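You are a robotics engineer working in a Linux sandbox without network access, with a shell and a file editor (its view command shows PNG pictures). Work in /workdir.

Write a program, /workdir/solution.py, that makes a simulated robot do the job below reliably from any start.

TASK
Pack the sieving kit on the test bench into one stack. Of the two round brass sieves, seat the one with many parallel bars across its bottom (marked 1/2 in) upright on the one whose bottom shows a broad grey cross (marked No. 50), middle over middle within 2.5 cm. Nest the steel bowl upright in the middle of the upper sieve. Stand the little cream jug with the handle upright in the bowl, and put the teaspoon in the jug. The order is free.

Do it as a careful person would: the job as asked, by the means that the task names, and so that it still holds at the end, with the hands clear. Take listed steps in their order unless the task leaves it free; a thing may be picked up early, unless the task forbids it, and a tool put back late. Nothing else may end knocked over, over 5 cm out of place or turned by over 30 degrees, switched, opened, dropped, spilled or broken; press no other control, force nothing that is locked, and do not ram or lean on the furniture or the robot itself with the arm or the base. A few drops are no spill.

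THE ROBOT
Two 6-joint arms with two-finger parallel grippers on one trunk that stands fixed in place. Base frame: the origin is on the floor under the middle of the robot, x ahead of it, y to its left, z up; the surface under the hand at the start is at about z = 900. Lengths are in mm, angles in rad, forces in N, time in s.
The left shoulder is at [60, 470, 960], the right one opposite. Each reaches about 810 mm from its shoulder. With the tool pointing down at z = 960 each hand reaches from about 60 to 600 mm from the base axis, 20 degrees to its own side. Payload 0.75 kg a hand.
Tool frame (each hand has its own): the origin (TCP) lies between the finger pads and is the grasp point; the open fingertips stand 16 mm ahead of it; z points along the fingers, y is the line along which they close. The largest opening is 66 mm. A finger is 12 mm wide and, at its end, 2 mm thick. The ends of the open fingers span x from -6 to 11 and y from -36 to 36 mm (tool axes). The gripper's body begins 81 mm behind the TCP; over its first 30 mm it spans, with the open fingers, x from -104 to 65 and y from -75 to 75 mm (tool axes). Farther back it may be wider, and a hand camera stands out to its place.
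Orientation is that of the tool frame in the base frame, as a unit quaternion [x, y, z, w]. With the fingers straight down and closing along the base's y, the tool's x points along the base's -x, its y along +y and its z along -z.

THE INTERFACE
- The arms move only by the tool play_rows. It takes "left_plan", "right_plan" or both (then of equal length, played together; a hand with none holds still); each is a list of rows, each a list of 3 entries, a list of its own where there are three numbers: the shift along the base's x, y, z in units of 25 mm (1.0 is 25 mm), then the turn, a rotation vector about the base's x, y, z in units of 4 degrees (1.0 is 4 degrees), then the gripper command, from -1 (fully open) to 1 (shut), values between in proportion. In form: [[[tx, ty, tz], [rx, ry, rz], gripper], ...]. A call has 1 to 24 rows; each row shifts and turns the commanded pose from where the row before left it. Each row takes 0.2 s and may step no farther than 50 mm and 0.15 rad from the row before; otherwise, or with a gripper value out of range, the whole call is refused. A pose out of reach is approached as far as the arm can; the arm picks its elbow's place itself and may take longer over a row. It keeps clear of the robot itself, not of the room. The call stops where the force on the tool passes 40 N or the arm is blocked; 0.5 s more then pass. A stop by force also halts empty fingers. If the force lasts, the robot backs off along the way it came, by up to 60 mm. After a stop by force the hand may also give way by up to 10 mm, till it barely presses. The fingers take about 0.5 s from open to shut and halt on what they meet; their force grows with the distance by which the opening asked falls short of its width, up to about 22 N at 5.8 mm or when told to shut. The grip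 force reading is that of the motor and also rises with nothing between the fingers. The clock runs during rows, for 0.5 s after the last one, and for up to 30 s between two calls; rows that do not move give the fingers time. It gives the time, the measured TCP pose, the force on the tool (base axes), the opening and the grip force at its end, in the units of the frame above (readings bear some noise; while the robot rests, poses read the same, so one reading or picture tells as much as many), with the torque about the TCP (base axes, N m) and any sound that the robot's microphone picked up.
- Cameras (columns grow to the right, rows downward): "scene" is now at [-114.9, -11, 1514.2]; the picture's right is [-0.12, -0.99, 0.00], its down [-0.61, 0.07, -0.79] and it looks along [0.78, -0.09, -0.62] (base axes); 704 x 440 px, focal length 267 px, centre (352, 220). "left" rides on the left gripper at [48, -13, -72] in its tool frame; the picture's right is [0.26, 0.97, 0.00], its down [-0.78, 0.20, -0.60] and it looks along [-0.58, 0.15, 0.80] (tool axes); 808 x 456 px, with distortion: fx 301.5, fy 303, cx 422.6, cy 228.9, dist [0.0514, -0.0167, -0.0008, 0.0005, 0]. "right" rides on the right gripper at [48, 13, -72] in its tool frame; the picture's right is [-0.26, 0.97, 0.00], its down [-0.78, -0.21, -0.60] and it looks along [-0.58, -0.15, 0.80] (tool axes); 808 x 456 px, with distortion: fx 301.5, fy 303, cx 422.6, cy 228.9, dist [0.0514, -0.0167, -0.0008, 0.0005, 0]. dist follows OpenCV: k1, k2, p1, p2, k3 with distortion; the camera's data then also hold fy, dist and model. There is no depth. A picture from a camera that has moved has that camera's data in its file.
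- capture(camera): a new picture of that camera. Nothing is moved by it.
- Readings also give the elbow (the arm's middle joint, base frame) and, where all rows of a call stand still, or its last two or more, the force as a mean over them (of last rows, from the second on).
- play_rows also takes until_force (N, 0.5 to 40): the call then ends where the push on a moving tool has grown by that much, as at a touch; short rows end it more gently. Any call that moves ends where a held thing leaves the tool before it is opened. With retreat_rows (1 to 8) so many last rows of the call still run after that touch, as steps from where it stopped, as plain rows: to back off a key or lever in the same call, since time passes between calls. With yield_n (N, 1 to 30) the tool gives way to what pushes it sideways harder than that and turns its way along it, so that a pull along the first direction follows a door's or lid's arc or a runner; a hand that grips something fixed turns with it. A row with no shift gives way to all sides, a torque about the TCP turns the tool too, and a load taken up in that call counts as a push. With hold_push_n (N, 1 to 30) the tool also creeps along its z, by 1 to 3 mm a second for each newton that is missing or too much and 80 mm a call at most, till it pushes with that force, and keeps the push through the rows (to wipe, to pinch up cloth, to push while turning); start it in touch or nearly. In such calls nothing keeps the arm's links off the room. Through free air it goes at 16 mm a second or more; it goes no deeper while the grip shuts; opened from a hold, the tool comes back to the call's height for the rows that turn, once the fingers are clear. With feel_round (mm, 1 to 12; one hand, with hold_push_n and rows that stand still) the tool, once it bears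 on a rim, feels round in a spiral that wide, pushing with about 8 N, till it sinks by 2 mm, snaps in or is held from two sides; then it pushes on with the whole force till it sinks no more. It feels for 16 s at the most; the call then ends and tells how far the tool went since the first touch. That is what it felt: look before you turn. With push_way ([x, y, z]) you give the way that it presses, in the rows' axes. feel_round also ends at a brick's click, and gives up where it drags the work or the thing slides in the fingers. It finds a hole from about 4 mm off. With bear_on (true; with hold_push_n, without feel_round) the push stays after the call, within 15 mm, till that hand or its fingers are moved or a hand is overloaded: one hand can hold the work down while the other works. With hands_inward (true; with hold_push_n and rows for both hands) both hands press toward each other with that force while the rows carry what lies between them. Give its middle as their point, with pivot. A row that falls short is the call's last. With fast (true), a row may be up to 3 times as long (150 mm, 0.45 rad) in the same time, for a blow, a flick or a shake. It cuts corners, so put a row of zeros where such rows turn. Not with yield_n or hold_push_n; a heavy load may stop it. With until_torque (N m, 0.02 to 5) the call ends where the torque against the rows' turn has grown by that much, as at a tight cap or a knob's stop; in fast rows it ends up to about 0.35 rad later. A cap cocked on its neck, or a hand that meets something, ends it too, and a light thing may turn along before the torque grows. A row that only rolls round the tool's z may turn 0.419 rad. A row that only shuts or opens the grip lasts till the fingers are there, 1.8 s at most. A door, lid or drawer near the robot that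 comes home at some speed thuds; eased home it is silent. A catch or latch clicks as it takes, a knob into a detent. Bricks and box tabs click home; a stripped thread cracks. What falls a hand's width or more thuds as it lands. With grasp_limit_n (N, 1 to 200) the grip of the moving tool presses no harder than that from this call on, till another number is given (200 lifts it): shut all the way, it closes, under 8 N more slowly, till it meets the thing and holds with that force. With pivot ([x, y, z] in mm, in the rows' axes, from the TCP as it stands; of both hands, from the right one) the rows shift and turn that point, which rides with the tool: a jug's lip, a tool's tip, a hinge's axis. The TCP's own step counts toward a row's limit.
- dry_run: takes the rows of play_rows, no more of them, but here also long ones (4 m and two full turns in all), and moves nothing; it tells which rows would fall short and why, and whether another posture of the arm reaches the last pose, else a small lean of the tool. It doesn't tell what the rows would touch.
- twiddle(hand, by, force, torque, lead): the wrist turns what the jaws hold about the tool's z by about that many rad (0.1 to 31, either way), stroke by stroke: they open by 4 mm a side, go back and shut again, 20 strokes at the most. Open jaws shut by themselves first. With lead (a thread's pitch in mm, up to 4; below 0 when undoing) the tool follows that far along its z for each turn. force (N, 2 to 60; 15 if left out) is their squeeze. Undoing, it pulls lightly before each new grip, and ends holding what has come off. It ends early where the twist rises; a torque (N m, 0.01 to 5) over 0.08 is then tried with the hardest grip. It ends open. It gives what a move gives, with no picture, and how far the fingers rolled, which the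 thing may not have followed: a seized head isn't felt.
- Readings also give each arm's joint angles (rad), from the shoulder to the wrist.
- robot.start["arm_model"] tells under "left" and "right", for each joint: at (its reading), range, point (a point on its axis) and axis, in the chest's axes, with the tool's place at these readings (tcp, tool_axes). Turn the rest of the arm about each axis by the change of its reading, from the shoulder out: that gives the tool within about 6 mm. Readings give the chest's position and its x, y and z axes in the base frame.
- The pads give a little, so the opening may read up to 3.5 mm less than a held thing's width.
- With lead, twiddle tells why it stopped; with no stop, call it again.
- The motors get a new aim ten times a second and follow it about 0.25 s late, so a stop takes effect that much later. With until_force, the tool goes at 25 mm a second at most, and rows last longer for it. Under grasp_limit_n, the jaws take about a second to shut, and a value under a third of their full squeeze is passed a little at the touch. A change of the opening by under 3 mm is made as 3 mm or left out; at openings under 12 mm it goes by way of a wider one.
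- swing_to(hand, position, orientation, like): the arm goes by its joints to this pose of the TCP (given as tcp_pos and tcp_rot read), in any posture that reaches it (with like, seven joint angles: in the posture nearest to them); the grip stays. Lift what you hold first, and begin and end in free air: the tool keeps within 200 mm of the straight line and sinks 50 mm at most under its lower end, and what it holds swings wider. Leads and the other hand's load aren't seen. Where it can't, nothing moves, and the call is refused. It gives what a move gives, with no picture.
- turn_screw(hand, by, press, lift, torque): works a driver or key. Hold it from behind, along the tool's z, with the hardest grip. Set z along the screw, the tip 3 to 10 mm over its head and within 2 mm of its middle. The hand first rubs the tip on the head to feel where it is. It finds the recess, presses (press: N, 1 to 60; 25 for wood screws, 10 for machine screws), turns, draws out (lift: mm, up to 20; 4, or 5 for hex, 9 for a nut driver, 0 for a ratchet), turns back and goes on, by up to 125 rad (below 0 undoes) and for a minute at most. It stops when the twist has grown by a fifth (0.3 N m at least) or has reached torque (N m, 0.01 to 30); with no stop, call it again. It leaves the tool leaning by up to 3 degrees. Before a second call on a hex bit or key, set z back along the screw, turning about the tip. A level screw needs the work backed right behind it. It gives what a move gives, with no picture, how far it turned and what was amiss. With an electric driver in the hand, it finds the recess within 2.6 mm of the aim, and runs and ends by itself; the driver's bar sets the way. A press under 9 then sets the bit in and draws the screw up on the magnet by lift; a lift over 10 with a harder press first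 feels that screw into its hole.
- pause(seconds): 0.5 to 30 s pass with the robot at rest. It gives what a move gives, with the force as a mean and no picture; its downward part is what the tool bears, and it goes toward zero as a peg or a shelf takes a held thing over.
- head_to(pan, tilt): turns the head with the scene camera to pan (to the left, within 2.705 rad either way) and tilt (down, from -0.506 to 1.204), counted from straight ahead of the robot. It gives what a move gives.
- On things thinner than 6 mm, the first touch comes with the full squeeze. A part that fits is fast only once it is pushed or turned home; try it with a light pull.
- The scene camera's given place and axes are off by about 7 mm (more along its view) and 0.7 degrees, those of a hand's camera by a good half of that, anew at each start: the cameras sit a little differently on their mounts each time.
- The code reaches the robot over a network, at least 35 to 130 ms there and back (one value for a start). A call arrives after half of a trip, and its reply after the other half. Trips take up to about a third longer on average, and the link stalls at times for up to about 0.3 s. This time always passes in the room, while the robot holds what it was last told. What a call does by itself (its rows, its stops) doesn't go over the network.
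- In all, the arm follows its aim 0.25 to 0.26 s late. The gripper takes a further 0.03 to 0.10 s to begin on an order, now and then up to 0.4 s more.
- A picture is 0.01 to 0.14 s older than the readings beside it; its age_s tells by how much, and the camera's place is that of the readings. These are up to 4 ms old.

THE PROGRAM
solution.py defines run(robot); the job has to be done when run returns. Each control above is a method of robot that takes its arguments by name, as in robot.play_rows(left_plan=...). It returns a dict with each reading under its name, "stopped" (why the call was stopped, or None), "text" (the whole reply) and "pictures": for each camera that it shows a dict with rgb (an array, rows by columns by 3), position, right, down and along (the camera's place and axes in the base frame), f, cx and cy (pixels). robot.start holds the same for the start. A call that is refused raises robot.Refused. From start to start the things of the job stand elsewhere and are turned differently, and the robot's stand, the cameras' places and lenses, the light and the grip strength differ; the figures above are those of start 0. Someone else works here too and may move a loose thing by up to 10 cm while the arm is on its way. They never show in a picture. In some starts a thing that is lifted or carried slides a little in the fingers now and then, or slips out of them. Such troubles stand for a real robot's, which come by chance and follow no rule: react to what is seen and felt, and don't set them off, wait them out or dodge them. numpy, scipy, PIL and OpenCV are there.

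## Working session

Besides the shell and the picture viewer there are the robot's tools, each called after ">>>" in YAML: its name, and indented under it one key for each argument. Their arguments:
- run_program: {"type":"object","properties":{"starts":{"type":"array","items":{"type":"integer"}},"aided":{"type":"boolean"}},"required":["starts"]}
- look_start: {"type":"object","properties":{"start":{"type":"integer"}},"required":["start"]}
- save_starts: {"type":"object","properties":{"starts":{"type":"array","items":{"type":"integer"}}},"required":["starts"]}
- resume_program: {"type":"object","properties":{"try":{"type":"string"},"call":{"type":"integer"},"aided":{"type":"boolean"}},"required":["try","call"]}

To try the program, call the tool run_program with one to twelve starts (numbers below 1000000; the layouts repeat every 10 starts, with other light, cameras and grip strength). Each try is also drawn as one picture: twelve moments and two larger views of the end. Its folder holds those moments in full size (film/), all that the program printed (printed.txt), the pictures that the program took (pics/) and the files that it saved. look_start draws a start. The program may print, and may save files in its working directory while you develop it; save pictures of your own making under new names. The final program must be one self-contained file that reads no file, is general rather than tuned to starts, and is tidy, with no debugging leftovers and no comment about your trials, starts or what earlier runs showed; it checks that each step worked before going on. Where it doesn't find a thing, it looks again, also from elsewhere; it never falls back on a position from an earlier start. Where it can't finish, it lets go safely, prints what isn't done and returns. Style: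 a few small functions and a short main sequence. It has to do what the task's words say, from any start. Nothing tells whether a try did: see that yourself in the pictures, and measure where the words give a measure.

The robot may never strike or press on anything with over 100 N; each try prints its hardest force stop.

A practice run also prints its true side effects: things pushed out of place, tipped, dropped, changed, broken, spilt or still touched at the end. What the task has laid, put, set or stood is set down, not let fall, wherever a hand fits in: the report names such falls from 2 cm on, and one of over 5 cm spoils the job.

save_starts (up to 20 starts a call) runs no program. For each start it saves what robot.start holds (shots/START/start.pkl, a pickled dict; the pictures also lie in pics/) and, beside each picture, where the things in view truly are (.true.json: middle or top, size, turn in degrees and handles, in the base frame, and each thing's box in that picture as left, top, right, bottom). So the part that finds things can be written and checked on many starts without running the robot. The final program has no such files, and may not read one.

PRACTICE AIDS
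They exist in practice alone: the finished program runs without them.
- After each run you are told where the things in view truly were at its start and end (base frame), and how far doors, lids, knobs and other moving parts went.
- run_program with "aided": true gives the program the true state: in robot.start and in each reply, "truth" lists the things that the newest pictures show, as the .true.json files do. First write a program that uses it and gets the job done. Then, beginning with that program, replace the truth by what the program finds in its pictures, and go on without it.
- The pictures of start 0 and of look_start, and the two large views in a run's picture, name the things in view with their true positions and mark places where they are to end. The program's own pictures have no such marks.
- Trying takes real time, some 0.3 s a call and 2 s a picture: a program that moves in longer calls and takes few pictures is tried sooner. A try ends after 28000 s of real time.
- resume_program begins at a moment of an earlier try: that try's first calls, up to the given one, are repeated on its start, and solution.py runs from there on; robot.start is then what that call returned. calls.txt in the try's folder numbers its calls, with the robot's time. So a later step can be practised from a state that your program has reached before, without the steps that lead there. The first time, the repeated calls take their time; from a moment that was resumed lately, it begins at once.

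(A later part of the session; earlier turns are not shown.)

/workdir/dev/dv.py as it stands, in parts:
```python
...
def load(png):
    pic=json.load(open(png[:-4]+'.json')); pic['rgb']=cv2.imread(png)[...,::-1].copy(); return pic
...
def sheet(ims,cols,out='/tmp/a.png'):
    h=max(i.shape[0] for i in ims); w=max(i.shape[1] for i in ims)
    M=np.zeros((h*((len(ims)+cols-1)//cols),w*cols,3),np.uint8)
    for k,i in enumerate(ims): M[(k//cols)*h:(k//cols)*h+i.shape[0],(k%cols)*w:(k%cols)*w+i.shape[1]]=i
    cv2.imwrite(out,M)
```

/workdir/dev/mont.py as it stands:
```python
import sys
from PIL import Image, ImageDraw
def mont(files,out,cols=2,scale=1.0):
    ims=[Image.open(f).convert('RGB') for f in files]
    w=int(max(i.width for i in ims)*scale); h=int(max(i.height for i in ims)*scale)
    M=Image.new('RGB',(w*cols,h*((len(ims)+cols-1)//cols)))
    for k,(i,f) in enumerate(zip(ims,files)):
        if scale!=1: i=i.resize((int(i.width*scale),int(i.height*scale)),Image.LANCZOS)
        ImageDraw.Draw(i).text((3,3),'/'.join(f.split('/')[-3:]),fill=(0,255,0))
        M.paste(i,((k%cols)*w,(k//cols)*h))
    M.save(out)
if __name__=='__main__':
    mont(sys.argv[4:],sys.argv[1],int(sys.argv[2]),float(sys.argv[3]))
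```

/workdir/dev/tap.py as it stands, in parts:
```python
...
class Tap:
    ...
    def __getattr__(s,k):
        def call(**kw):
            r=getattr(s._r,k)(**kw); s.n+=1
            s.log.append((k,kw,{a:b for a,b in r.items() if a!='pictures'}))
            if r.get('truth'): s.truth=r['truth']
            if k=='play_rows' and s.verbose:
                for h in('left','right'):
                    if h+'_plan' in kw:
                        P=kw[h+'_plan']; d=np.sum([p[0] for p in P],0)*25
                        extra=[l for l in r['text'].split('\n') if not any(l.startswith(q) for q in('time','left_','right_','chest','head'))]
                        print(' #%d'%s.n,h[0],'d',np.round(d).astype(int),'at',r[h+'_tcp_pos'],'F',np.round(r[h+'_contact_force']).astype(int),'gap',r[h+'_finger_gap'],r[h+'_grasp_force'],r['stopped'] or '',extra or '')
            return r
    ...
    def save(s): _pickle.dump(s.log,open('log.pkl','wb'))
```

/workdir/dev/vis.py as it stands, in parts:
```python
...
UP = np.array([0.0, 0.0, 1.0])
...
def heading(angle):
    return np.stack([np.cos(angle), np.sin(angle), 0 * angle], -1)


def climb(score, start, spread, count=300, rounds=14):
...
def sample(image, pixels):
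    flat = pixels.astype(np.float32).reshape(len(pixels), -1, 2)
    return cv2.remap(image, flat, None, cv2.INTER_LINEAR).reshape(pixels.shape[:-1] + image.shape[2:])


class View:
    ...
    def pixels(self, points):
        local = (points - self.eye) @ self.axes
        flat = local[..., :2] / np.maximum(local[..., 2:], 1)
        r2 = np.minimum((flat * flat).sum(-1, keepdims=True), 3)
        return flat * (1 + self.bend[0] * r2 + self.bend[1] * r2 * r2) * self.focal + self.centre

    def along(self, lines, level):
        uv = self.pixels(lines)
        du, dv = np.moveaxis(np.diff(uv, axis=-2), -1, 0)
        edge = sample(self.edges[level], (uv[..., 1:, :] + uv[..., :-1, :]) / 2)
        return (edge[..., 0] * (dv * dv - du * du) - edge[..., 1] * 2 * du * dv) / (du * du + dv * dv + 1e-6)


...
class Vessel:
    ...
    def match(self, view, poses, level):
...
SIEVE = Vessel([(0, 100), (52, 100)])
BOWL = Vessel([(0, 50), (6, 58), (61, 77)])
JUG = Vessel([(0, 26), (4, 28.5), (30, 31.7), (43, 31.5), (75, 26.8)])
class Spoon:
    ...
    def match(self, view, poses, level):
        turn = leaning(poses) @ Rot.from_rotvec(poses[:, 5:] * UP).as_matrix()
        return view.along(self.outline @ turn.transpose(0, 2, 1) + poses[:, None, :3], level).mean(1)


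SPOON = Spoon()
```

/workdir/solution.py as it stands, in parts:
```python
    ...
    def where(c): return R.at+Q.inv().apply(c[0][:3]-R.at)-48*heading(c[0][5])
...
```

>>> run_program:
  starts: [0]
  aided: true

```text
start 0: the program ran to its end; ended at 40 s after 42 calls; force stops 1, the hardest at 40 N; side effects: teaspoon is still touched; picture: runs/009_start0/film.png
truly, at the start (base frame, mm): test sieve middle [447.0, 255.0, 926.0], turned 179.0 degrees; test sieve middle [450.0, 13.0, 926.0], turned 0.0 degrees; weighing bowl middle [445.0, -297.0, 930.0], turned 0.0 degrees; creamer jug middle [412.0, -200.0, 937.0], turned 0.0 degrees; teaspoon middle [410.0, -115.0, 907.0], turned 0.0 degrees; gauge plunger middle [655.0, -50.0, 1093.0], slid to -0.0 (shut 0.0, open 75.0); bench balance tare key middle [549.0, -405.0, 938.0], slid to -0.0 (shut 0.0, open 3.0); hot plate dial middle [584.0, 235.0, 939.0], turned to 0.0 degrees (shut 0.0, open 140.0)
truly, at the end (base frame, mm): test sieve middle [447.0, 255.0, 926.0], turned 179.0 degrees; test sieve middle [450.0, 13.0, 926.0], turned 0.0 degrees; weighing bowl middle [445.0, -297.0, 930.0], turned 0.0 degrees; creamer jug middle [412.0, -200.0, 937.0], turned 0.0 degrees; teaspoon middle [359.0, -117.0, 986.0], turned 69.0 degrees; pan of damp stone middle [410.0, 490.0, 952.0], turned -87.0 degrees; pan of damp stone middle [410.0, 490.0, 917.0], turned -90.0 degrees; gauge plunger middle [655.0, -50.0, 1093.0], slid to -0.0 (shut 0.0, open 75.0); tin of asphalt binder middle [410.0, 660.0, 927.0], turned 0.0 degrees; core height gauge middle [680.0, -50.0, 1040.0], turned -90.0 degrees; bench balance tare key middle [549.0, -405.0, 938.0], slid to -0.0 (shut 0.0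, open 3.0); sample cup middle [560.0, 490.0, 955.0], turned 0.0 degrees; bags drawer middle [490.0, -150.0, 696.0], slid to 0.0 (shut 0.0, open 368.0); bench balance middle [660.0, -340.0, 929.0], turned -90.0 degrees; asphalt core middle [410.0, 770.0, 931.0], turned 0.0 degrees; sample oven door middle [495.0, 823.0, 1137.0], turned to 0.0 degrees (shut 0.0, open 110.0)
truly, parts that move: gauge plunger slides from 0 (shut) to 75 (open) mm: -0 at the start, -0 to -0 on the way, -0 at the end; bench balance tare key slides from 0 (shut) to 3 (open) mm: -0 at the start, -0 to -0 on the way, -0 at the end; hot plate dial turns from 0 (shut) to 140 (open) degrees: 0 at the start, 0 to 0 on the way, 0 at the end; sample oven power switch turns from -12 (shut) to 12 (open) degrees: -12 at the start, -12 to -12 on the way, -12 at the end; sample oven door turns from 0 (shut) to 110 (open) degrees: 0 at the start, 0 to 0 on the way, 0 at the end; bags drawer slides from 0 (shut) to 368 (open) mm: 0 at the start, 0 to 0 on the way, 0 at the end
llow a turn about the tool's z of: [2.094, -3.84]"]
 #26 r d [0 0 0] at [362.5, -121.3, 917.6] F [-2 -2 -2] gap 12.6 0.0 stopped in row 1 (right hand): the force on the tool passed its limit at 40 N (the readings are from after the stop); the commanded pose is now the measured one ["right joints allow a turn about the tool's z of: [2.094, -3.84]", 'stops so far: 1, the hardest at 40 N', 'stopped in row 1 (right hand): the force on the tool passed its limit at 40 N (the readings are from after the stop); the commanded pose is now the measured one']
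 #28 r d [ 0  0 40] at [362.9, -121.9, 943.4] F [ 0  0 -9] gap 8.2 22.1  ["right joints allow a turn about the tool's z of: [2.094, -3.84]", 'stops so far: 1, the hardest at 40 N']
 #29 r d [ 0  1 14] at [362.7, -121.7, 956.5] F [ 0  0 -9] gap 8.2 22.7  ["right joints allow a turn about the tool's z of: [2.094, -3.84]", 'stops so far: 1, the hardest at 40 N']
   #30 true [([411.0, -119.0, 945.0], 0.0, 2, [936.0, 954.0])]
 #31 r d [0 0 0] at [363.4, -121.4, 959.1] F [ 2  2 -5] gap 8.8 3.6  ["right joints allow a turn about the tool's z of: [2.094, -3.84]", 'stops so far: 1, the hardest at 40 N']
   #32 true [([410.0, -119.0, 927.0], 1.0, 22, [894.0, 961.0])]
 #33 r d [0 0 0] at [362.9, -120.8, 960.4] F [ 2  2 -6] gap 9.2 2.2  ["right joints allow a turn about the tool's z of: [2.094, -3.84]", 'stops so far: 1, the hardest at 40 N']
   #34 true [([409.0, -118.0, 928.0], 1.0, 23, [894.0, 962.0])]
 #35 r d [ 0  0 50] at [363.2, -120.7, 1007.6] F [ 0  0 -9] gap 9.2 2.7  ["right joints allow a turn about the tool's z of: [2.094, -3.84]", 'stops so far: 1, the hardest at 40 N']
   #36 true [([396.0, -118.0, 952.0], 2.0, 49, [894.0, 1010.0])]
 #37 r d [ 0  0 50] at [364.4, -119.8, 1072.1] F [-11 -12 -10] gap 9.2 1.8  ["right joints allow a turn about the tool's z of: [2.094, -3.84]", 'stops so far: 1, the hardest at 40 N']
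 #38 r d [ -1  -1 -14] at [364.5, -119.5, 1051.4] F [14 14  8] gap 9.2 1.8  ["right joints allow a turn about the tool's z of: [2.094, -3.84]", 'stops so far: 1, the hardest at 40 N']
 #39 r d [-1 -1  6] at [363.4, -120.8, 1051.4] F [ 6  7 -2] gap 9.2 2.1  ["right joints allow a turn about the tool's z of: [2.094, -3.84]", 'stops so far: 1, the hardest at 40 N']
 #40 r d [0 0 6] at [362.7, -121.5, 1058.9] F [-2 -4 -9] gap 9.2 0.8  ["right joints allow a turn about the tool's z of: [2.094, -3.84]", 'stops so far: 1, the hardest at 40 N']
   #41 true [([359.0, -117.0, 986.0], 69.0, 89, [916.0, 1056.0])]
```

```bash
cd /workdir; sed -i "s/for q in('time','left_','right_','chest','head'))/for q in('time','left','right','chest','head','stop'))/" dev/tap.py; sed 's/\["right joints.*//; s/\["left joints.*//' runs/009_start0/printed.txt | head -32; ls runs/009_start0/pics/*.png; python3 dev/mont.py /tmp/a.png 2 1 runs/009_start0/pics/0{25,27,42}_right.png runs/009_start0/pics/041_scene.png
```

```text
 #2 l d [-30 390  -1] at [251.7, 473.3, 1163.7] F [10  0  8] gap 66.0 0.0  
 #3 r d [ -45 -273   -2] at [255.8, -470.5, 1164.0] F [11  1  9] gap 66.0 0.0  
 #6 r d [ 103  270 -114] at [349.1, -203.8, 1044.4] F [-10 -10  -5] gap 66.0 0.1  
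 #7 r d [9 4 6] at [358.9, -196.8, 1050.0] F [-12  -9  -8] gap 66.0 0.0  
jug (array([ 3.95392762e+02, -2.00404134e+02,  9.01352833e+02,  2.42660972e-02,
        4.31885915e-02]), np.float64(0.8017218934454747)) [ 0.19511838  3.97475549 -1.72095859] 0.5760276453667181
 #9 r d [ 16  82 -25] at [376.9, -115.6, 1027.3] F [-13 -15  -9] gap 66.0 0.1  
spoon (array([ 4.08119183e+02, -1.17114365e+02,  8.99641878e+02, -5.02284936e-02,
       -2.63398385e-02, -1.93153688e-02]), np.float64(0.5625932234716663)) [-0.14031374  3.00669057 -1.77772359] 0.5792965791091704
 #11 r d [-11  -4 -66] at [364.7, -117.6, 951.2] F [11 13  2] gap 29.9 0.1  
 #12 r d [ 1 -2 10] at [366.1, -119.2, 954.2] F [ 7 10 -4] gap 29.9 0.1  
 #13 r d [0 0 7] at [365.3, -120.5, 960.9] F [ 4  5 -6] gap 29.9 0.2  
spoon (array([ 4.09291812e+02, -1.17932043e+02,  9.02401306e+02,  1.68653141e-02,
       -4.31550574e-03, -1.86565368e-02]), np.float64(0.47349220901983585)) [ 4.10977484e+02 -1.18720340e+02  8.99178491e+02  2.42660972e-02
  4.31885915e-02 -1.93153688e-02]
g [ 363.78593397 -118.43324448  904.30995052]
 #15 r d [ -2   2 -22] at [366.3, -118.2, 950.6] F [8 8 4] gap 29.9 0.1  
 #16 r d [ -3   0 -11] at [364.6, -118.7, 941.6] F [8 7 3] gap 29.9 0.1  
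 #17 r d [-1  0 -2] at [363.0, -119.2, 938.0] F [8 7 4] gap 29.9 0.1  
 #18 r d [ 0  0 -5] at [362.7, -119.3, 934.4] F [8 8 4] gap 29.9 0.1  
 #19 r d [ 0  0 -5] at [362.6, -119.2, 931.6] F [6 6 5] gap 29.9 0.0  
 #20 r d [ 0  0 -5] at [362.8, -118.8, 929.7] F [5 4 5] gap 29.9 0.2  
 #21 r d [ 0  0 -5] at [362.1, -119.6, 924.8] F [4 5 6] gap 29.9 0.0  
 #22 r d [ 0  0 -5] at [362.2, -119.2, 921.7] F [3 2 6] gap 29.9 0.1  
 #23 r d [ 0  0 -5] at [362.4, -119.2, 918.0] F [ 4  4 12] gap 30.3 0.8  
 #24 r d [ 0  0 -5] at [362.5, -119.0, 918.0] F [ 6  5 20] gap 30.9 1.2  
 #26 r d [0 0 0] at [362.5, -121.3, 917.6] F [-2 -2 -2] gap 12.6 0.0 stopped in row 1 (right hand): the force on the tool passed its limit at 40 N (the readings are from after the stop); the commanded pose is now the measured one 
 #28 r d [ 0  0 40] at [362.9, -121.9, 943.4] F [ 0  0 -9] gap 8.2 22.1  
 #29 r d [ 0  1 14] at [362.7, -121.7, 956.5] F [ 0  0 -9] gap 8.2 22.7  
   #30 true [([411.0, -119.0, 945.0], 0.0, 2, [936.0, 954.0])]
 #31 r d [0 0 0] at [363.4, -121.4, 959.1] F [ 2  2 -5] gap 8.8 3.6  
   #32 true [([410.0, -119.0, 927.0], 1.0, 22, [894.0, 961.0])]
runs/009_start0/pics/000_left.png
runs/009_start0/pics/000_right.png
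runs/009_start0/pics/000_scene.png
runs/009_start0/pics/005_right.png
runs/009_start0/pics/006_scene.png
runs/009_start0/pics/009_right.png
runs/009_start0/pics/011_right.png
runs/009_start0/pics/016_right.png
runs/009_start0/pics/029_right.png
runs/009_start0/pics/031_right.png
runs/009_start0/pics/034_scene.png
runs/009_start0/pics/036_scene.png
runs/009_start0/pics/038_scene.png
runs/009_start0/pics/040_scene.png
runs/009_start0/pics/045_scene.png
runs/009_start0/pics/046_right.pngTraceback (most recent call last):
  File "/workdir/dev/mont.py", line 13, in <module>
    mont(sys.argv[4:],sys.argv[1],int(sys.argv[2]),float(sys.argv[3]))
    ~~~~^^^^^^^^^^^^^^^^^^^^^^^^^^^^^^^^^^^^^^^^^^^^^^^^^^^^^^^^^^^^^^
  File "/workdir/dev/mont.py", line 4, in mont
    ims=[Image.open(f).convert('RGB') for f in files]
         ~~~~~~~~~~^^^
    fp = builtins.open(filename, "rb")
FileNotFoundError: [Errno 2] No such file or directory: 'runs/009_start0/pics/025_right.png'
```

View /tmp/a.png

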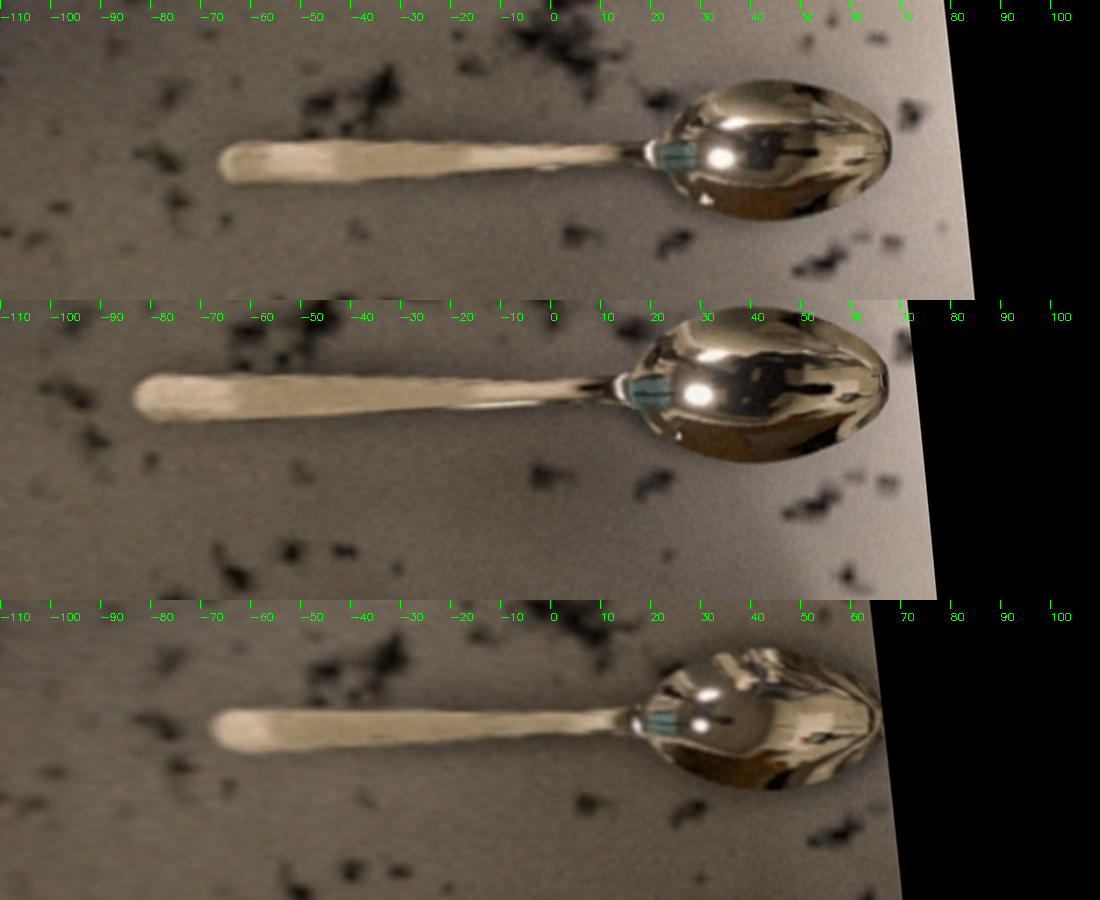

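```bash
cd /workdir; python3 dev/mont.py /tmp/a.png 2 1 runs/009_start0/pics/0{16,29,31,46}_right.png
```

```text
(no output)
```

View /tmp/a.png

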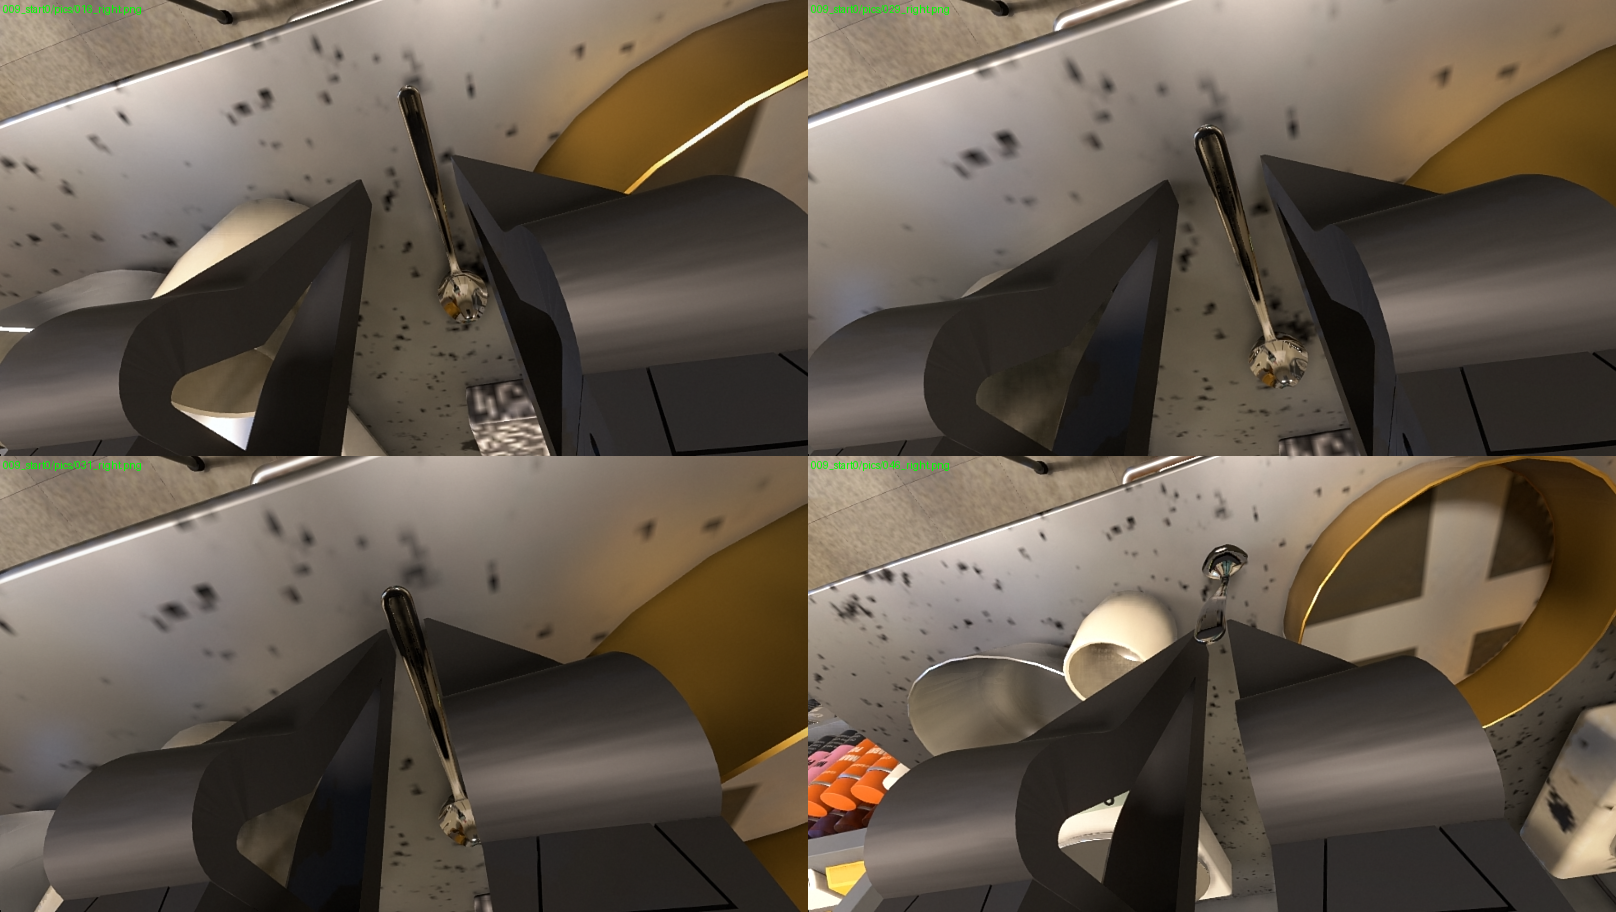

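```bash
cd /workdir; cat > dev/t4.py <<'E'
from dv import *
from vis import *
import time
from scipy.ndimage import maximum_filter
xs=np.arange(320,620,4.); ys=np.arange(-520,380,4.); A=np.radians(np.arange(0,360,6.))
G=np.stack(np.meshgrid(xs,ys,indexing='ij'),-1).reshape(-1,2)
def floor_contrast(v,foot):
    g=np.arange(-96,97,2.); P=np.stack(np.meshgrid(g,g),-1); P=np.dstack([P,np.full(P.shape[:2],4.)])
    d=v.eye-foot-P; top=P+d*48/d[...,2:]
    m=((np.hypot(P[...,0],P[...,1])<88)&(np.hypot(top[...,0],top[...,1])<90)).astype(np.float32)
    im=np.log(sample(v.rgb,v.pixels(P+foot)).mean(-1)+5)
    s=cv2.GaussianBlur(im*m,(0,0),3.5)/(cv2.GaussianBlur(m,(0,0),3.5)+1e-6)
    return s[m>0].std()
for n in range(0,40):
    st=pickle.load(open('shots/%d/start.pkl'%n,'rb')); T=json.load(open('shots/%d/pics/000_scene.true.json'%n))['things']
    v=View(st['pictures']['scene'],blur=(2,1.2,0.7)); t0=time.time(); out='%2d'%n
    obs=[]
    for t in T:
        for nm,V in (('sieve',SIEVE),('weighing',BOWL),('jug',JUG)):
            if nm in t['name']:
                c=np.array(t['centre'][:2])-(13.5*heading(np.radians(t['yaw']))[:2] if nm=='jug' else 0)
                b=max((climb(lambda X,l:V.match(v,X,l),np.r_[c,900,0,0],[12,12,0,0,0],100,9) for _ in range(2)),key=lambda b:b[1]); obs.append((b[0][:2],V.radius))
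                if nm=='sieve': out+=' %.2f'%floor_contrast(v,b[0][:3])
    free=np.all([np.linalg.norm(G-c,axis=1)>r+8 for c,r in obs],0)
    S=np.zeros((len(G),len(A)))
    for k,a in enumerate(A):
        P=np.c_[G[free],np.tile([900,0,0,a],(free.sum(),1))]; S[free,k]=SPOON.match(v,P,1)
    M=S.max(1).reshape(len(xs),len(ys)); pk=np.flatnonzero((M==maximum_filter(M,11)).ravel()); pk=pk[np.argsort(-M.ravel()[pk])][:10]
    t=[t for t in T if 'spoon' in t['name']][0]
    for k in pk[:3]:
        d=G[k]-t['centre'][:2]; da=(np.degrees(A[S[k].argmax()])-t['yaw']+180)%360-180
        out+=' | %.2f %s %d%s'%(M.ravel()[k],G[k].astype(int),np.degrees(A[S[k].argmax()]),' OK' if np.linalg.norm(d)<30 and abs(da)<15 else '')
    print(out)
print(time.time()-t0)
E
python3 dev/t4.py
```

```text
 0 0.08 0.37 | 0.52 [ 608 -236] 180 | 0.50 [596 -20] 252 | 0.49 [584 360] 318
 1 0.05 0.40 | 0.57 [584 276] 276 | 0.57 [588 308] 90 | 0.55 [ 524 -300] 102
 2 0.05 0.37 | 0.60 [ 320 -192] 102 | 0.58 [ 324 -128] 258 | 0.57 [ 320 -220] 102
 3 0.05 0.50 | 0.51 [612 328] 102 | 0.45 [552 -28] 246 | 0.42 [ 320 -328] 264
 4 0.06 0.38 | 0.57 [352 -84] 258 | 0.56 [ 352 -148] 108 | 0.53 [352  96] 96
 5 0.06 0.38 | 0.60 [ 508 -336] 102 | 0.58 [564 228] 96 | 0.52 [ 584 -284] 174
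 6 0.05 0.43 | 0.56 [576 248] 90 | 0.56 [572 220] 276 | 0.53 [564 -32] 276
 7 0.04 0.44 | 0.60 [324 -84] 258 | 0.60 [ 324 -148] 108 | 0.56 [328  48] 102
 8 0.06 0.39 | 0.58 [ 500 -356] 96 | 0.53 [560 232] 276 | 0.52 [580 276] 258
 9 0.05 0.38 | 0.56 [ 576 -336] 102 | 0.52 [356   0] 264 | 0.51 [ 356 -104] 258
10 0.06 0.39 | 0.49 [588 304] 96 | 0.47 [584 240] 264 | 0.43 [588 -20] 258
11 0.06 0.40 | 0.55 [560 264] 276 | 0.54 [560 292] 90 | 0.51 [ 512 -300] 102
12 0.05 0.37 | 0.59 [ 324 -144] 258 | 0.59 [ 320 -204] 102 | 0.55 [ 324 -236] 102
13 0.05 0.44 | 0.52 [544   4] 270 | 0.46 [540  64] 102 | 0.45 [592 328] 102
14 0.24 0.38 | 0.57 [360 -84] 258 | 0.56 [ 360 -156] 102 | 0.54 [ 364 -196] 264
15 0.06 0.37 | 0.60 [ 528 -352] 102 | 0.57 [576 224] 84 | 0.50 [572 -32] 276
16 0.06 0.43 | 0.57 [588 248] 96 | 0.56 [ 600 -300] 174 | 0.55 [ 524 -348] 102
17 0.06 0.45 | 0.56 [356 -88] 96 | 0.56 [356   4] 264 | 0.55 [356 -28] 96
18 0.06 0.38 | 0.58 [ 524 -348] 102 | 0.54 [576 228] 276 | 0.50 [596 272] 258
19 0.05 0.37 | 0.55 [356  -8] 264 | 0.54 [ 356 -132] 102 | 0.54 [356 -36] 258
20 0.05 0.41 | 0.48 [584 312] 96 | 0.44 [580 -16] 258 | 0.43 [584 248] 264
21 0.05 0.39 | 0.57 [588 280] 276 | 0.56 [592 308] 90 | 0.54 [ 520 -292] 102
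22 0.06 0.37 | 0.56 [ 352 -140] 102 | 0.55 [348 120] 102 | 0.54 [ 352 -192] 102
23 0.05 0.45 | 0.53 [544   4] 270 | 0.49 [584 320] 102 | 0.47 [536  60] 102
24 0.05 0.37 | 0.56 [352 -76] 258 | 0.54 [ 352 -144] 108 | 0.54 [356  40] 102
25 0.06 0.38 | 0.58 [568 200] 276 | 0.53 [ 520 -352] 102 | 0.51 [564 -36] 276
26 0.06 0.43 | 0.57 [ 512 -372] 264 | 0.57 [ 508 -348] 102 | 0.52 [580 256] 90
27 0.05 0.44 | 0.60 [ 564 -316] 96 | 0.55 [604 304] 294 | 0.53 [344 -84] 258
28 0.06 0.38 | 0.59 [ 516 -356] 102 | 0.55 [552 224] 282 | 0.48 [528 -48] 276
29 0.06 0.38 | 0.53 [ 348 -124] 96 | 0.51 [348 -32] 264 | 0.51 [ 348 -156] 96
30 0.05 0.39 | 0.49 [600 324] 96 | 0.46 [596 244] 264 | 0.42 [600  20] 276
31 0.05 0.38 | 0.59 [592 264] 276 | 0.56 [ 532 -312] 102 | 0.49 [588   8] 270
32 0.04 0.37 | 0.57 [ 324 -136] 258 | 0.57 [ 320 -200] 102 | 0.53 [ 364 -140] 102
33 0.05 0.52 | 0.45 [576 304] 102 | 0.45 [512 -28] 252 | 0.42 [472 -68] 216
34 0.35 0.38 | 0.62 [360 -92] 258 | 0.56 [ 360 -156] 108 | 0.52 [408 288] 258
35 0.05 0.37 | 0.59 [ 516 -356] 102 | 0.57 [576 212] 276 | 0.51 [ 520 -428] 102
36 0.05 0.43 | 0.63 [ 520 -348] 102 | 0.59 [592 264] 90 | 0.58 [588 236] 270
37 0.05 0.43 | 0.57 [356   4] 258 | 0.56 [616 344] 300 | 0.56 [320 -92] 252
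38 0.06 0.38 | 0.58 [556 224] 282 | 0.50 [528 -56] 270 | 0.49 [516 -80] 252
39 0.05 0.37 | 0.53 [348   4] 258 | 0.52 [348  52] 264 | 0.52 [348 116] 96
3.8072967529296875
```

```bash
cd /workdir; cat > dev/t5.py <<'E'
from dv import *
from vis import *
from scipy.ndimage import maximum_filter
xs=np.arange(320,620,4.); ys=np.arange(-520,380,3.); A=np.radians(np.arange(0,360,6.))
G=np.stack(np.meshgrid(xs,ys,indexing='ij'),-1).reshape(-1,2)
def line(x0,x1,y,n,z=7): return np.c_[np.linspace(x0,x1,n),np.full(n,y),np.full(n,z)]
def oval(a,b,n,lo=0,hi=2*np.pi,z=7): t=np.linspace(lo,hi,n); return np.c_[46+a*np.cos(t),b*np.sin(t),np.full(n,z)]
rows=[]
for n in range(0,40):
    st=pickle.load(open('shots/%d/start.pkl'%n,'rb')); T=json.load(open('shots/%d/pics/000_scene.true.json'%n))['things']
    v=View(st['pictures']['scene'],blur=(2,1.0,0.7))
    En=cv2.GaussianBlur(np.linalg.norm(v.field,axis=2),(0,0),1.0)
    L=np.log(v.rgb+8)
    obs=[]
    for t in T:
        for nm,V in (('sieve',SIEVE),('weighing',BOWL),('jug',JUG)):
            if nm in t['name']:
                c=np.array(t['centre'][:2])-(13.5*heading(np.radians(t['yaw']))[:2] if nm=='jug' else 0)
                b=max((climb(lambda X,l:V.match(v,X,l),np.r_[c,900,0,0],[12,12,0,0,0],100,9) for _ in range(2)),key=lambda b:b[1]); obs.append((b[0][:2],V.radius))
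    free=np.all([np.linalg.norm(G-c,axis=1)>r+8 for c,r in obs],0)
    t=[t for t in T if 'spoon' in t['name']][0]
    for a in A:
        R=Rot.from_rotvec(a*UP).as_matrix(); P=np.c_[G[free],np.full(free.sum(),900.)]
        W=lambda l,P:(l@R.T)[None]+P[:,None]
        h=v.along(W(line(-66,18,0,9),P),1).mean(1); k=h>0.25; P=P[k]; h=h[k]
        if not k.any(): continue
        b=v.along(W(oval(24,14.5,17),P),1).mean(1)
        e=sample(En,v.pixels(W(oval(14,7,8,0,5.5),P))).mean(1)
        halo=np.r_[line(-66,10,14,7),line(-66,10,-14,7),oval(35,24,11,-2.2,2.2)]
        ha=sample(En,v.pixels(W(halo,P))).mean(1)
        col=sample(L,v.pixels(W(halo,P))); sd=np.abs(col-np.median(col,axis=1,keepdims=True)).mean((1,2))
        c1=v.along(W(line(-80,-115,0,4),P),1).mean(1); c2=v.along(W(line(80,115,0,4),P),1).mean(1)
        d=np.linalg.norm(P[:,:2]-t['centre'][:2],axis=1); da=np.abs((np.degrees(a)-t['yaw']+180)%360-180)
        lab=np.where((d<28)&(da<14),1,np.where(d<70,2,0))
        rows.append(np.c_[np.full(len(P),n),P[:,:2],np.full(len(P),np.degrees(a)),lab,h,b,e,ha,sd,c1,c2].astype(np.float32))
np.save('/tmp/sp.npy',np.vstack(rows))
E
python3 dev/t5.py; cat > /tmp/e.py <<'E'
import numpy as np
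from scipy.optimize import minimize
D=np.load('/tmp/sp.npy'); n=D[:,0].astype(int); lab=D[:,4]; F=np.c_[D[:,5:10],np.maximum(D[:,10],D[:,11]).clip(0)]
def rep(w,show=False):
    s=F@w; o=[]
    for k in range(40):
        m=n==k; o.append([s[m&(lab==q)].max() if (m&(lab==q)).any() else -9 for q in (1,0,2)])
        if show and o[-1][0]-max(o[-1][1:])<0.15:
            i=np.flatnonzero(m&(lab!=1)); i=i[s[i].argmax()]; j=np.flatnonzero(m&(lab==1)); j=j[s[j].argmax()]
            print(k,np.round(o[-1],2),D[i,1:4],F[i].round(2),F[j].round(2))
    o=np.array(o); print(w,'true min/med',o[:,0].min().round(2),np.median(o[:,0]).round(2),'false max/med',o[:,1].max().round(2),np.median(o[:,1]).round(2),'min margin',(o[:,0]-o[:,1]).min().round(2),(o[:,0]-o[:,2]).min().round(2))
for w in ([1,1,1,-1,-1,-1],[1,1,1,-2,-1,-1],[1,1,1,-1,-2,-.5],[1,1,.5,-1,-2,-.5],[1,2,1,-1,-2,-.5],[1,1,1,-1.5,-2,-.5],[1,1,0,-1,0,-.5],[1,1,1,-2,0,-.5]): rep(np.array(w,float))
rep(np.array([1,1,1,-1.5,-2,-.5]),True)
E
python3 /tmp/e.py
```

```text
[ 1.  1.  1. -1. -1. -1.] true min/med 0.63 0.93 false max/med 1.21 1.0 min margin -0.39 -0.16
[ 1.  1.  1. -2. -1. -1.] true min/med 0.16 0.54 false max/med 0.74 0.5 min margin -0.3 -0.2
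[ 1.   1.   1.  -1.  -2.  -0.5] true min/med 0.54 0.85 false max/med 1.02 0.8 min margin -0.23 -0.18
[ 1.   1.   0.5 -1.  -2.  -0.5] true min/med 0.09 0.41 false max/med 0.59 0.38 min margin -0.26 -0.2
[ 1.   2.   1.  -1.  -2.  -0.5] true min/med 0.55 1.03 false max/med 1.54 1.08 min margin -0.74 -0.38
[ 1.   1.   1.  -1.5 -2.  -0.5] true min/med 0.3 0.64 false max/med 0.76 0.56 min margin -0.2 -0.21
[ 1.   1.   0.  -1.   0.  -0.5] true min/med -0.12 0.16 false max/med 0.71 0.55 min margin -0.61 -0.35
[ 1.   1.   1.  -2.   0.  -0.5] true min/med 0.28 0.64 false max/med 1.12 0.87 min margin -0.57 -0.21
0 [0.57 0.29 0.57] [ 440. -112.  354.] [0.4  0.06 0.8  0.36 0.06 0.04] [0.34 0.15 0.88 0.41 0.09 0.  ]
1 [0.59 0.67 0.37] [ 600. -376.  252.] [0.33 0.37 0.94 0.52 0.07 0.09] [0.3  0.13 0.93 0.43 0.06 0.  ]
2 [0.3  0.51 0.51] [ 496. -157.  354.] [0.29 0.21 0.86 0.42 0.09 0.06] [0.26 0.01 0.89 0.47 0.07 0.  ]
3 [0.73 0.68 0.64] [ 328. -352.  282.] [0.63 0.31 0.84 0.4  0.22 0.12] [0.28 0.27 0.86 0.32 0.09 0.04]
4 [0.71 0.73 0.56] [ 404. -379.   84.] [0.64 0.14 0.88 0.4  0.09 0.31] [0.55 0.21 0.89 0.39 0.17 0.02]
7 [0.63 0.71 0.67] [ 376. -385.   84.] [0.79 0.23 0.77 0.36 0.2  0.26] [0.37 0.09 0.92 0.39 0.08 0.  ]
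8 [0.7  0.67 0.5 ] [ 580. -439.  252.] [0.27 0.33 0.93 0.49 0.06 0.01] [0.37 0.21 0.91 0.4  0.09 0.  ]
9 [0.63 0.59 0.48] [ 364. -427.   84.] [0.77 0.07 0.79 0.43 0.15 0.2 ] [0.34 0.14 0.87 0.36 0.08 0.04]
12 [0.46 0.59 0.59] [ 492. -172.    0.] [0.28 0.15 0.9  0.39 0.08 0.  ] [0.25 0.14 0.88 0.43 0.09 0.  ]
13 [0.64 0.51 0.44] [540.  68. 288.] [0.6  0.17 0.91 0.5  0.21 0.  ] [0.3  0.21 0.87 0.38 0.08 0.  ]
14 [0.75 0.74 0.52] [ 416. -385.   84.] [0.71 0.18 0.88 0.45 0.09 0.38] [0.61 0.23 0.9  0.48 0.13 0.  ]
16 [0.65 0.5  0.47] [368. 377. 258.] [0.68 0.02 0.78 0.48 0.09 0.16] [0.29 0.16 0.9  0.43 0.03 0.  ]
17 [0.63 0.53 0.59] [ 492. -115.  354.] [0.41 0.08 0.82 0.35 0.06 0.14] [0.39 0.14 0.81 0.4  0.06 0.  ]
18 [0.65 0.52 0.29] [ 572. -424.  282.] [0.27 0.31 0.92 0.46 0.13 0.07] [0.33 0.2  0.88 0.41 0.07 0.  ]
19 [0.67 0.64 0.61] [ 364. -454.   84.] [0.77 0.13 0.8  0.46 0.16 0.1 ] [0.4  0.12 0.89 0.37 0.09 0.03]
22 [0.61 0.76 0.43] [ 468. -247.  150.] [0.46 0.52 0.93 0.52 0.19 0.  ] [0.3  0.16 0.82 0.33 0.08 0.  ]
24 [0.68 0.67 0.45] [ 408. -379.   84.] [0.74 0.14 0.85 0.37 0.17 0.31] [0.49 0.25 0.9  0.43 0.15 0.  ]
26 [0.53 0.47 0.23] [ 608. -352.  210.] [0.28 0.25 0.93 0.5  0.08 0.15] [0.26 0.18 0.87 0.46 0.05 0.  ]
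27 [0.63 0.59 0.42] [ 348. -388.   84.] [0.75 0.19 0.81 0.42 0.16 0.43] [0.36 0.1  0.87 0.32 0.11 0.  ]
28 [0.56 0.75 0.19] [348. 377. 264.] [0.79 0.03 0.77 0.42 0.09 0.09] [0.28 0.12 0.88 0.39 0.07 0.  ]
29 [0.56 0.62 0.5 ] [412. 377. 258.] [0.65 0.07 0.82 0.45 0.1  0.07] [0.27 0.17 0.91 0.42 0.07 0.02]
32 [0.55 0.59 0.55] [ 480. -247.  150.] [0.42 0.52 0.95 0.54 0.24 0.  ] [0.35 0.18 0.88 0.43 0.08 0.09]
33 [0.65 0.37 0.52] [ 396. -118.    0.] [0.31 0.18 0.86 0.41 0.11 0.  ] [0.31 0.13 0.86 0.35 0.06 0.  ]
34 [0.84 0.73 0.51] [ 412. -388.   84.] [0.78 0.19 0.87 0.39 0.14 0.5 ] [0.64 0.25 0.92 0.46 0.14 0.  ]
37 [0.61 0.55 0.64] [ 496. -118.  354.] [0.43 0.16 0.81 0.41 0.07 0.03] [0.32 0.17 0.86 0.4  0.07 0.  ]
38 [0.58 0.54 0.45] [348. 377. 258.] [0.56 0.05 0.73 0.39 0.11 0.03] [0.36 0.15 0.86 0.42 0.08 0.  ]
39 [0.36 0.54 0.21] [ 352. -442.   84.] [0.81 0.19 0.89 0.52 0.18 0.41] [0.3  0.25 0.86 0.54 0.11 0.  ]
[ 1.   1.   1.  -1.5 -2.  -0.5] true min/med 0.3 0.64 false max/med 0.76 0.56 min margin -0.2 -0.21
```

```bash
cd /workdir; cat > /tmp/v.py <<'E'
import sys; sys.path.insert(0,'/workdir/dev')
from dv import *
from vis import *
ims=[]
for n in list(range(0,10))+[12,22,32,33,26,39,28,19,14,35]:
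    st=pickle.load(open('shots/%d/start.pkl'%n,'rb')); T=json.load(open('shots/%d/pics/000_scene.true.json'%n))['things']
    v=View(st['pictures']['scene']); t=[t for t in T if 'spoon' in t['name']][0]
    P=np.stack(np.meshgrid(-np.arange(-75,75,.8),-np.arange(-130,130,.8)),-1)[...,::-1]+t['centre'][:2]; P=np.dstack([P,np.full(P.shape[:2],906.)])
    im=cv2.remap(v.rgb,v.pixels(P).astype(np.float32),None,cv2.INTER_CUBIC); im=im/np.median(im)*100
    ims.append(im.clip(0,255).astype(np.uint8)[...,::-1])
sheet(ims,10)
E
python3 /tmp/v.py
```

```text
(no output)
```

View /tmp/a.png

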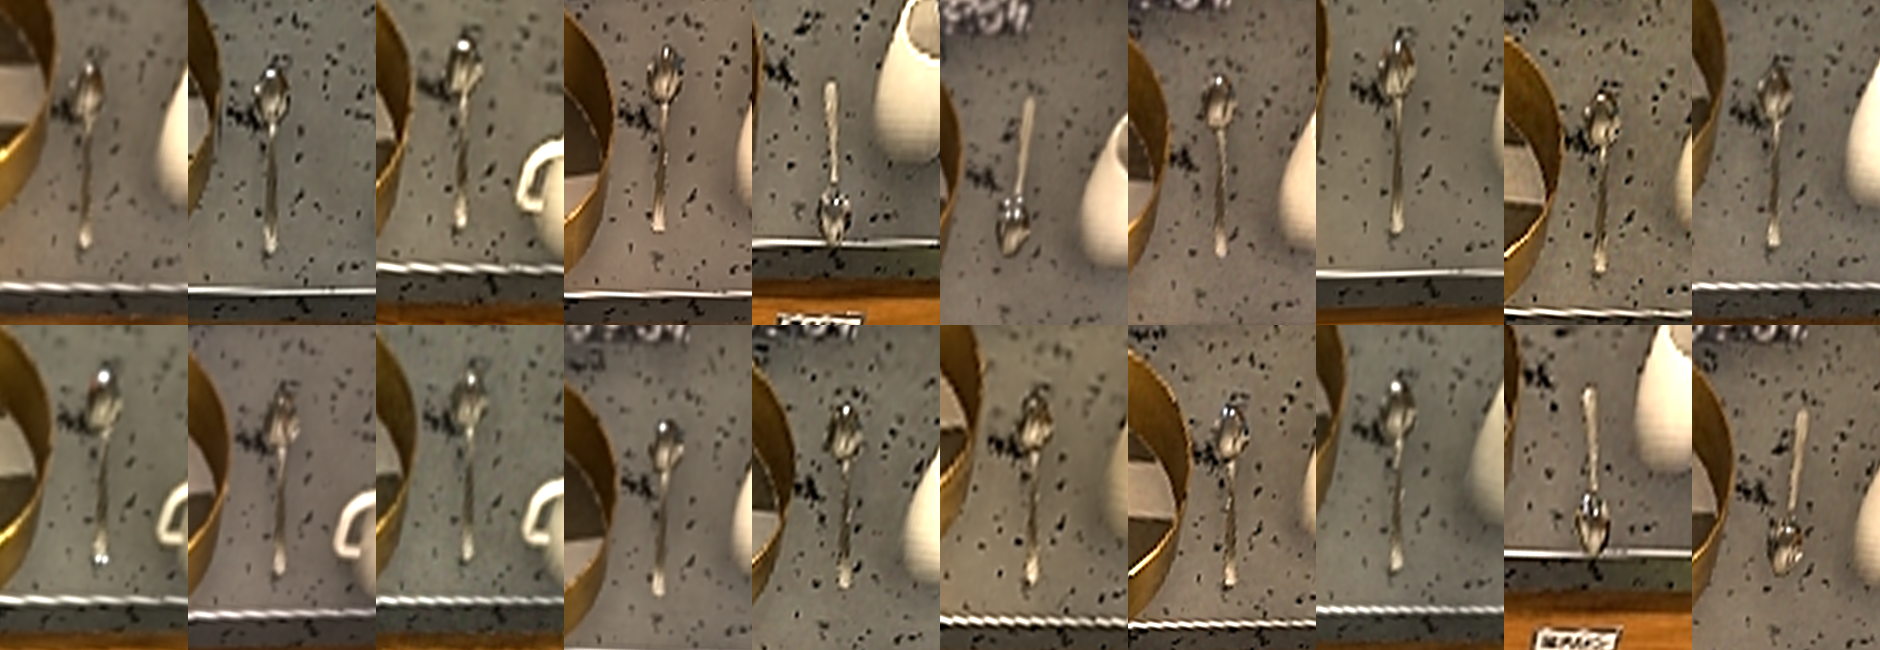

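```bash
cd /workdir; cat > dev/t6.py <<'E'
from dv import *
from vis import *
xs=np.arange(320,620,4.); ys=np.arange(-520,380,3.); A=np.radians(np.arange(0,360,5.))
G=np.stack(np.meshgrid(xs,ys,indexing='ij'),-1).reshape(-1,2)
def line(x0,x1,y,n,z=7): return np.c_[np.linspace(x0,x1,n),np.full(n,y),np.full(n,z)]
def oval(a,b,n,lo=0,hi=2*np.pi,z=7): t=np.linspace(lo,hi,n); return np.c_[46+a*np.cos(t),b*np.sin(t),np.full(n,z)]
rows=[]
for n in range(0,40):
    st=pickle.load(open('shots/%d/start.pkl'%n,'rb')); T=json.load(open('shots/%d/pics/000_scene.true.json'%n))['things']
    v=View(st['pictures']['scene'],blur=(2,1.0,0.7))
    rgb=st['pictures']['scene']['rgb']
    bg=np.log(cv2.medianBlur(rgb,21)+8.); d=np.log(cv2.GaussianBlur(rgb.astype(np.float32),(0,0),.5)+8.)-bg
    b=d.mean(2); w=cv2.GaussianBlur(d[...,0]-d[...,2],(0,0),.7)
    odd=np.clip(np.maximum(np.maximum(b/.25,-b/.4),w/.15),0,1).astype(np.float32)
    light=np.clip(np.maximum(b/.25,w/.15),0,1).astype(np.float32)
    obs=[]
    for t in T:
        for nm,V in (('sieve',SIEVE),('weighing',BOWL),('jug',JUG)):
            if nm in t['name']:
                c=np.array(t['centre'][:2])-(13.5*heading(np.radians(t['yaw']))[:2] if nm=='jug' else 0)
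                q=max((climb(lambda X,l:V.match(v,X,l),np.r_[c,900,0,0],[12,12,0,0,0],100,9) for _ in range(2)),key=lambda b:b[1]); obs.append((q[0][:2],V.radius))
    free=np.all([np.linalg.norm(G-c,axis=1)>r+8 for c,r in obs],0)
    t=[t for t in T if 'spoon' in t['name']][0]
    for a in A:
        R=Rot.from_rotvec(a*UP).as_matrix(); P=np.c_[G[free],np.full(free.sum(),900.)]
        S=lambda M,l,P:sample(M,v.pixels((l@R.T)[None]+P[:,None]))
        h=S(odd,line(-66,18,0,12),P).mean(1); k=h>0.4; P=P[k]; h=h[k]
        if not k.any(): continue
        hl=S(light,line(-66,18,0,12),P).mean(1)
        O=np.r_[oval(17,10,10,0,5.65),line(36,56,0,3)]
        e=S(odd,O,P).mean(1); el=S(light,O,P).mean(1)
        halo=np.r_[line(-66,10,13,8),line(-66,10,-13,8),oval(35,24,11,-2.2,2.2),line(-82,-100,0,3)]
        ha=S(odd,halo,P).mean(1); hal=S(light,halo,P).mean(1)
        col=S(bg.astype(np.float32),halo,P); sd=np.abs(col-np.median(col,axis=1,keepdims=True)).mean((1,2))
        c1=S(light,line(-80,-115,0,4),P).mean(1); c2=S(light,line(80,115,0,4),P).mean(1)
        al=v.along((line(-66,18,0,9)@R.T)[None]+P[:,None],1).mean(1)
        dd=np.linalg.norm(P[:,:2]-t['centre'][:2],axis=1); da=np.abs((np.degrees(a)-t['yaw']+180)%360-180)
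        lab=np.where((dd<33)&(da<14),1,np.where(dd<70,2,0))
        rows.append(np.c_[np.full(len(P),n),P[:,:2],np.full(len(P),np.degrees(a)),lab,h,hl,e,el,ha,hal,sd,np.maximum(c1,c2),al].astype(np.float32))
np.save('/tmp/sp.npy',np.vstack(rows))
E
python3 dev/t6.py; cat > /tmp/e.py <<'E'
import numpy as np
D=np.load('/tmp/sp.npy'); F=D[:,5:]
k=(F@np.array([1,0,1,0,-1,0,0,0,0]))>0.5; D=D[k]; F=F[k]; n=D[:,0].astype(int); lab=D[:,4]
def rep(w,show=False):
    s=F@w; o=[]
    for k in range(40):
        m=n==k; o.append([s[m&(lab==q)].max() if (m&(lab==q)).any() else -9 for q in (1,0,2)])
        if show and o[-1][0]-max(o[-1][1:])<0.15:
            i=np.flatnonzero(m&(lab!=1)); i=i[s[i].argmax()]; j=np.flatnonzero(m&(lab==1)); j=j[s[j].argmax()]
            print(k,np.round(o[-1],2),D[i,1:4],F[i].round(2),F[j].round(2))
    o=np.array(o); print(w,'true min/med',o[:,0].min().round(2),np.median(o[:,0]).round(2),'false max/med',o[:,1].max().round(2),np.median(o[:,1]).round(2),'min margin',(o[:,0]-o[:,1]).min().round(2),(o[:,0]-o[:,2]).min().round(2))
for w in ([1,0,1,0,-2,0,0,0,0],[0,1,0,1,0,-2,0,0,0],[1,0,1,0,0,-3,0,0,0],[1,0,1,0,0,-3,-2,0,0],[1,0,1,0,0,-3,-2,-.5,0],[1,0,1,0,-1,-2,-2,-.5,0],[.5,.5,.5,.5,0,-3,-2,-.5,0],[.5,.5,.5,.5,-1,-2,-2,-.5,.5]): rep(np.array(w,float))
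rep(np.array([1,0,1,0,0,-3,-2,-.5,0]),True)
E
python3 /tmp/e.py
```

```text
[ 1.  0.  1.  0. -2.  0.  0.  0.  0.] true min/med 1.16 1.43 false max/med 1.42 1.14 min margin -0.27 -0.08
[ 0.  1.  0.  1.  0. -2.  0.  0.  0.] true min/med 1.35 1.55 false max/med 1.63 1.36 min margin -0.13 0.19
[ 1.  0.  1.  0.  0. -3.  0.  0.  0.] true min/med 1.27 1.5 false max/med 1.59 1.28 min margin -0.12 0.02
[ 1.  0.  1.  0.  0. -3. -2.  0.  0.] true min/med 1.13 1.44 false max/med 1.45 0.91 min margin -0.23 -0.16
[ 1.   0.   1.   0.   0.  -3.  -2.  -0.5  0. ] true min/med 0.83 1.34 false max/med 1.3 0.83 min margin -0.31 -0.05
[ 1.   0.   1.   0.  -1.  -2.  -2.  -0.5  0. ] true min/med 0.73 1.26 false max/med 1.11 0.66 min margin -0.31 -0.05
[ 0.5  0.5  0.5  0.5  0.  -3.  -2.  -0.5  0. ] true min/med 0.78 1.29 false max/med 1.27 0.7 min margin -0.31 0.15
[ 0.5  0.5  0.5  0.5 -1.  -2.  -2.  -0.5  0.5] true min/med 0.95 1.36 false max/med 1.47 0.87 min margin -0.4 0.17
4 [0.83 0.96 0.47] [ 400. -415.  265.] [0.7  0.57 0.82 0.8  0.33 0.11 0.09 0.14 0.55] [0.86 0.86 0.81 0.7  0.21 0.11 0.12 0.51 0.53]
14 [1.02 0.94 0.62] [ 412. -421.  265.] [0.82 0.74 0.85 0.82 0.4  0.17 0.07 0.17 0.58] [0.87 0.87 0.91 0.82 0.19 0.09 0.11 0.54 0.6 ]
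24 [0.96 0.9  0.65] [412. 317. 280.] [0.84 0.6  0.89 0.86 0.39 0.17 0.12 0.15 0.75] [0.88 0.88 0.89 0.85 0.2  0.1  0.14 0.5  0.47]
34 [0.98 1.3  1.03] [ 412. -430.  265.] [0.96 0.92 0.93 0.9  0.3  0.1  0.11 0.16 0.73] [0.94 0.86 0.78 0.78 0.29 0.1  0.11 0.45 0.63]
[ 1.   0.   1.   0.   0.  -3.  -2.  -0.5  0. ] true min/med 0.83 1.34 false max/med 1.3 0.83 min margin -0.31 -0.05
```

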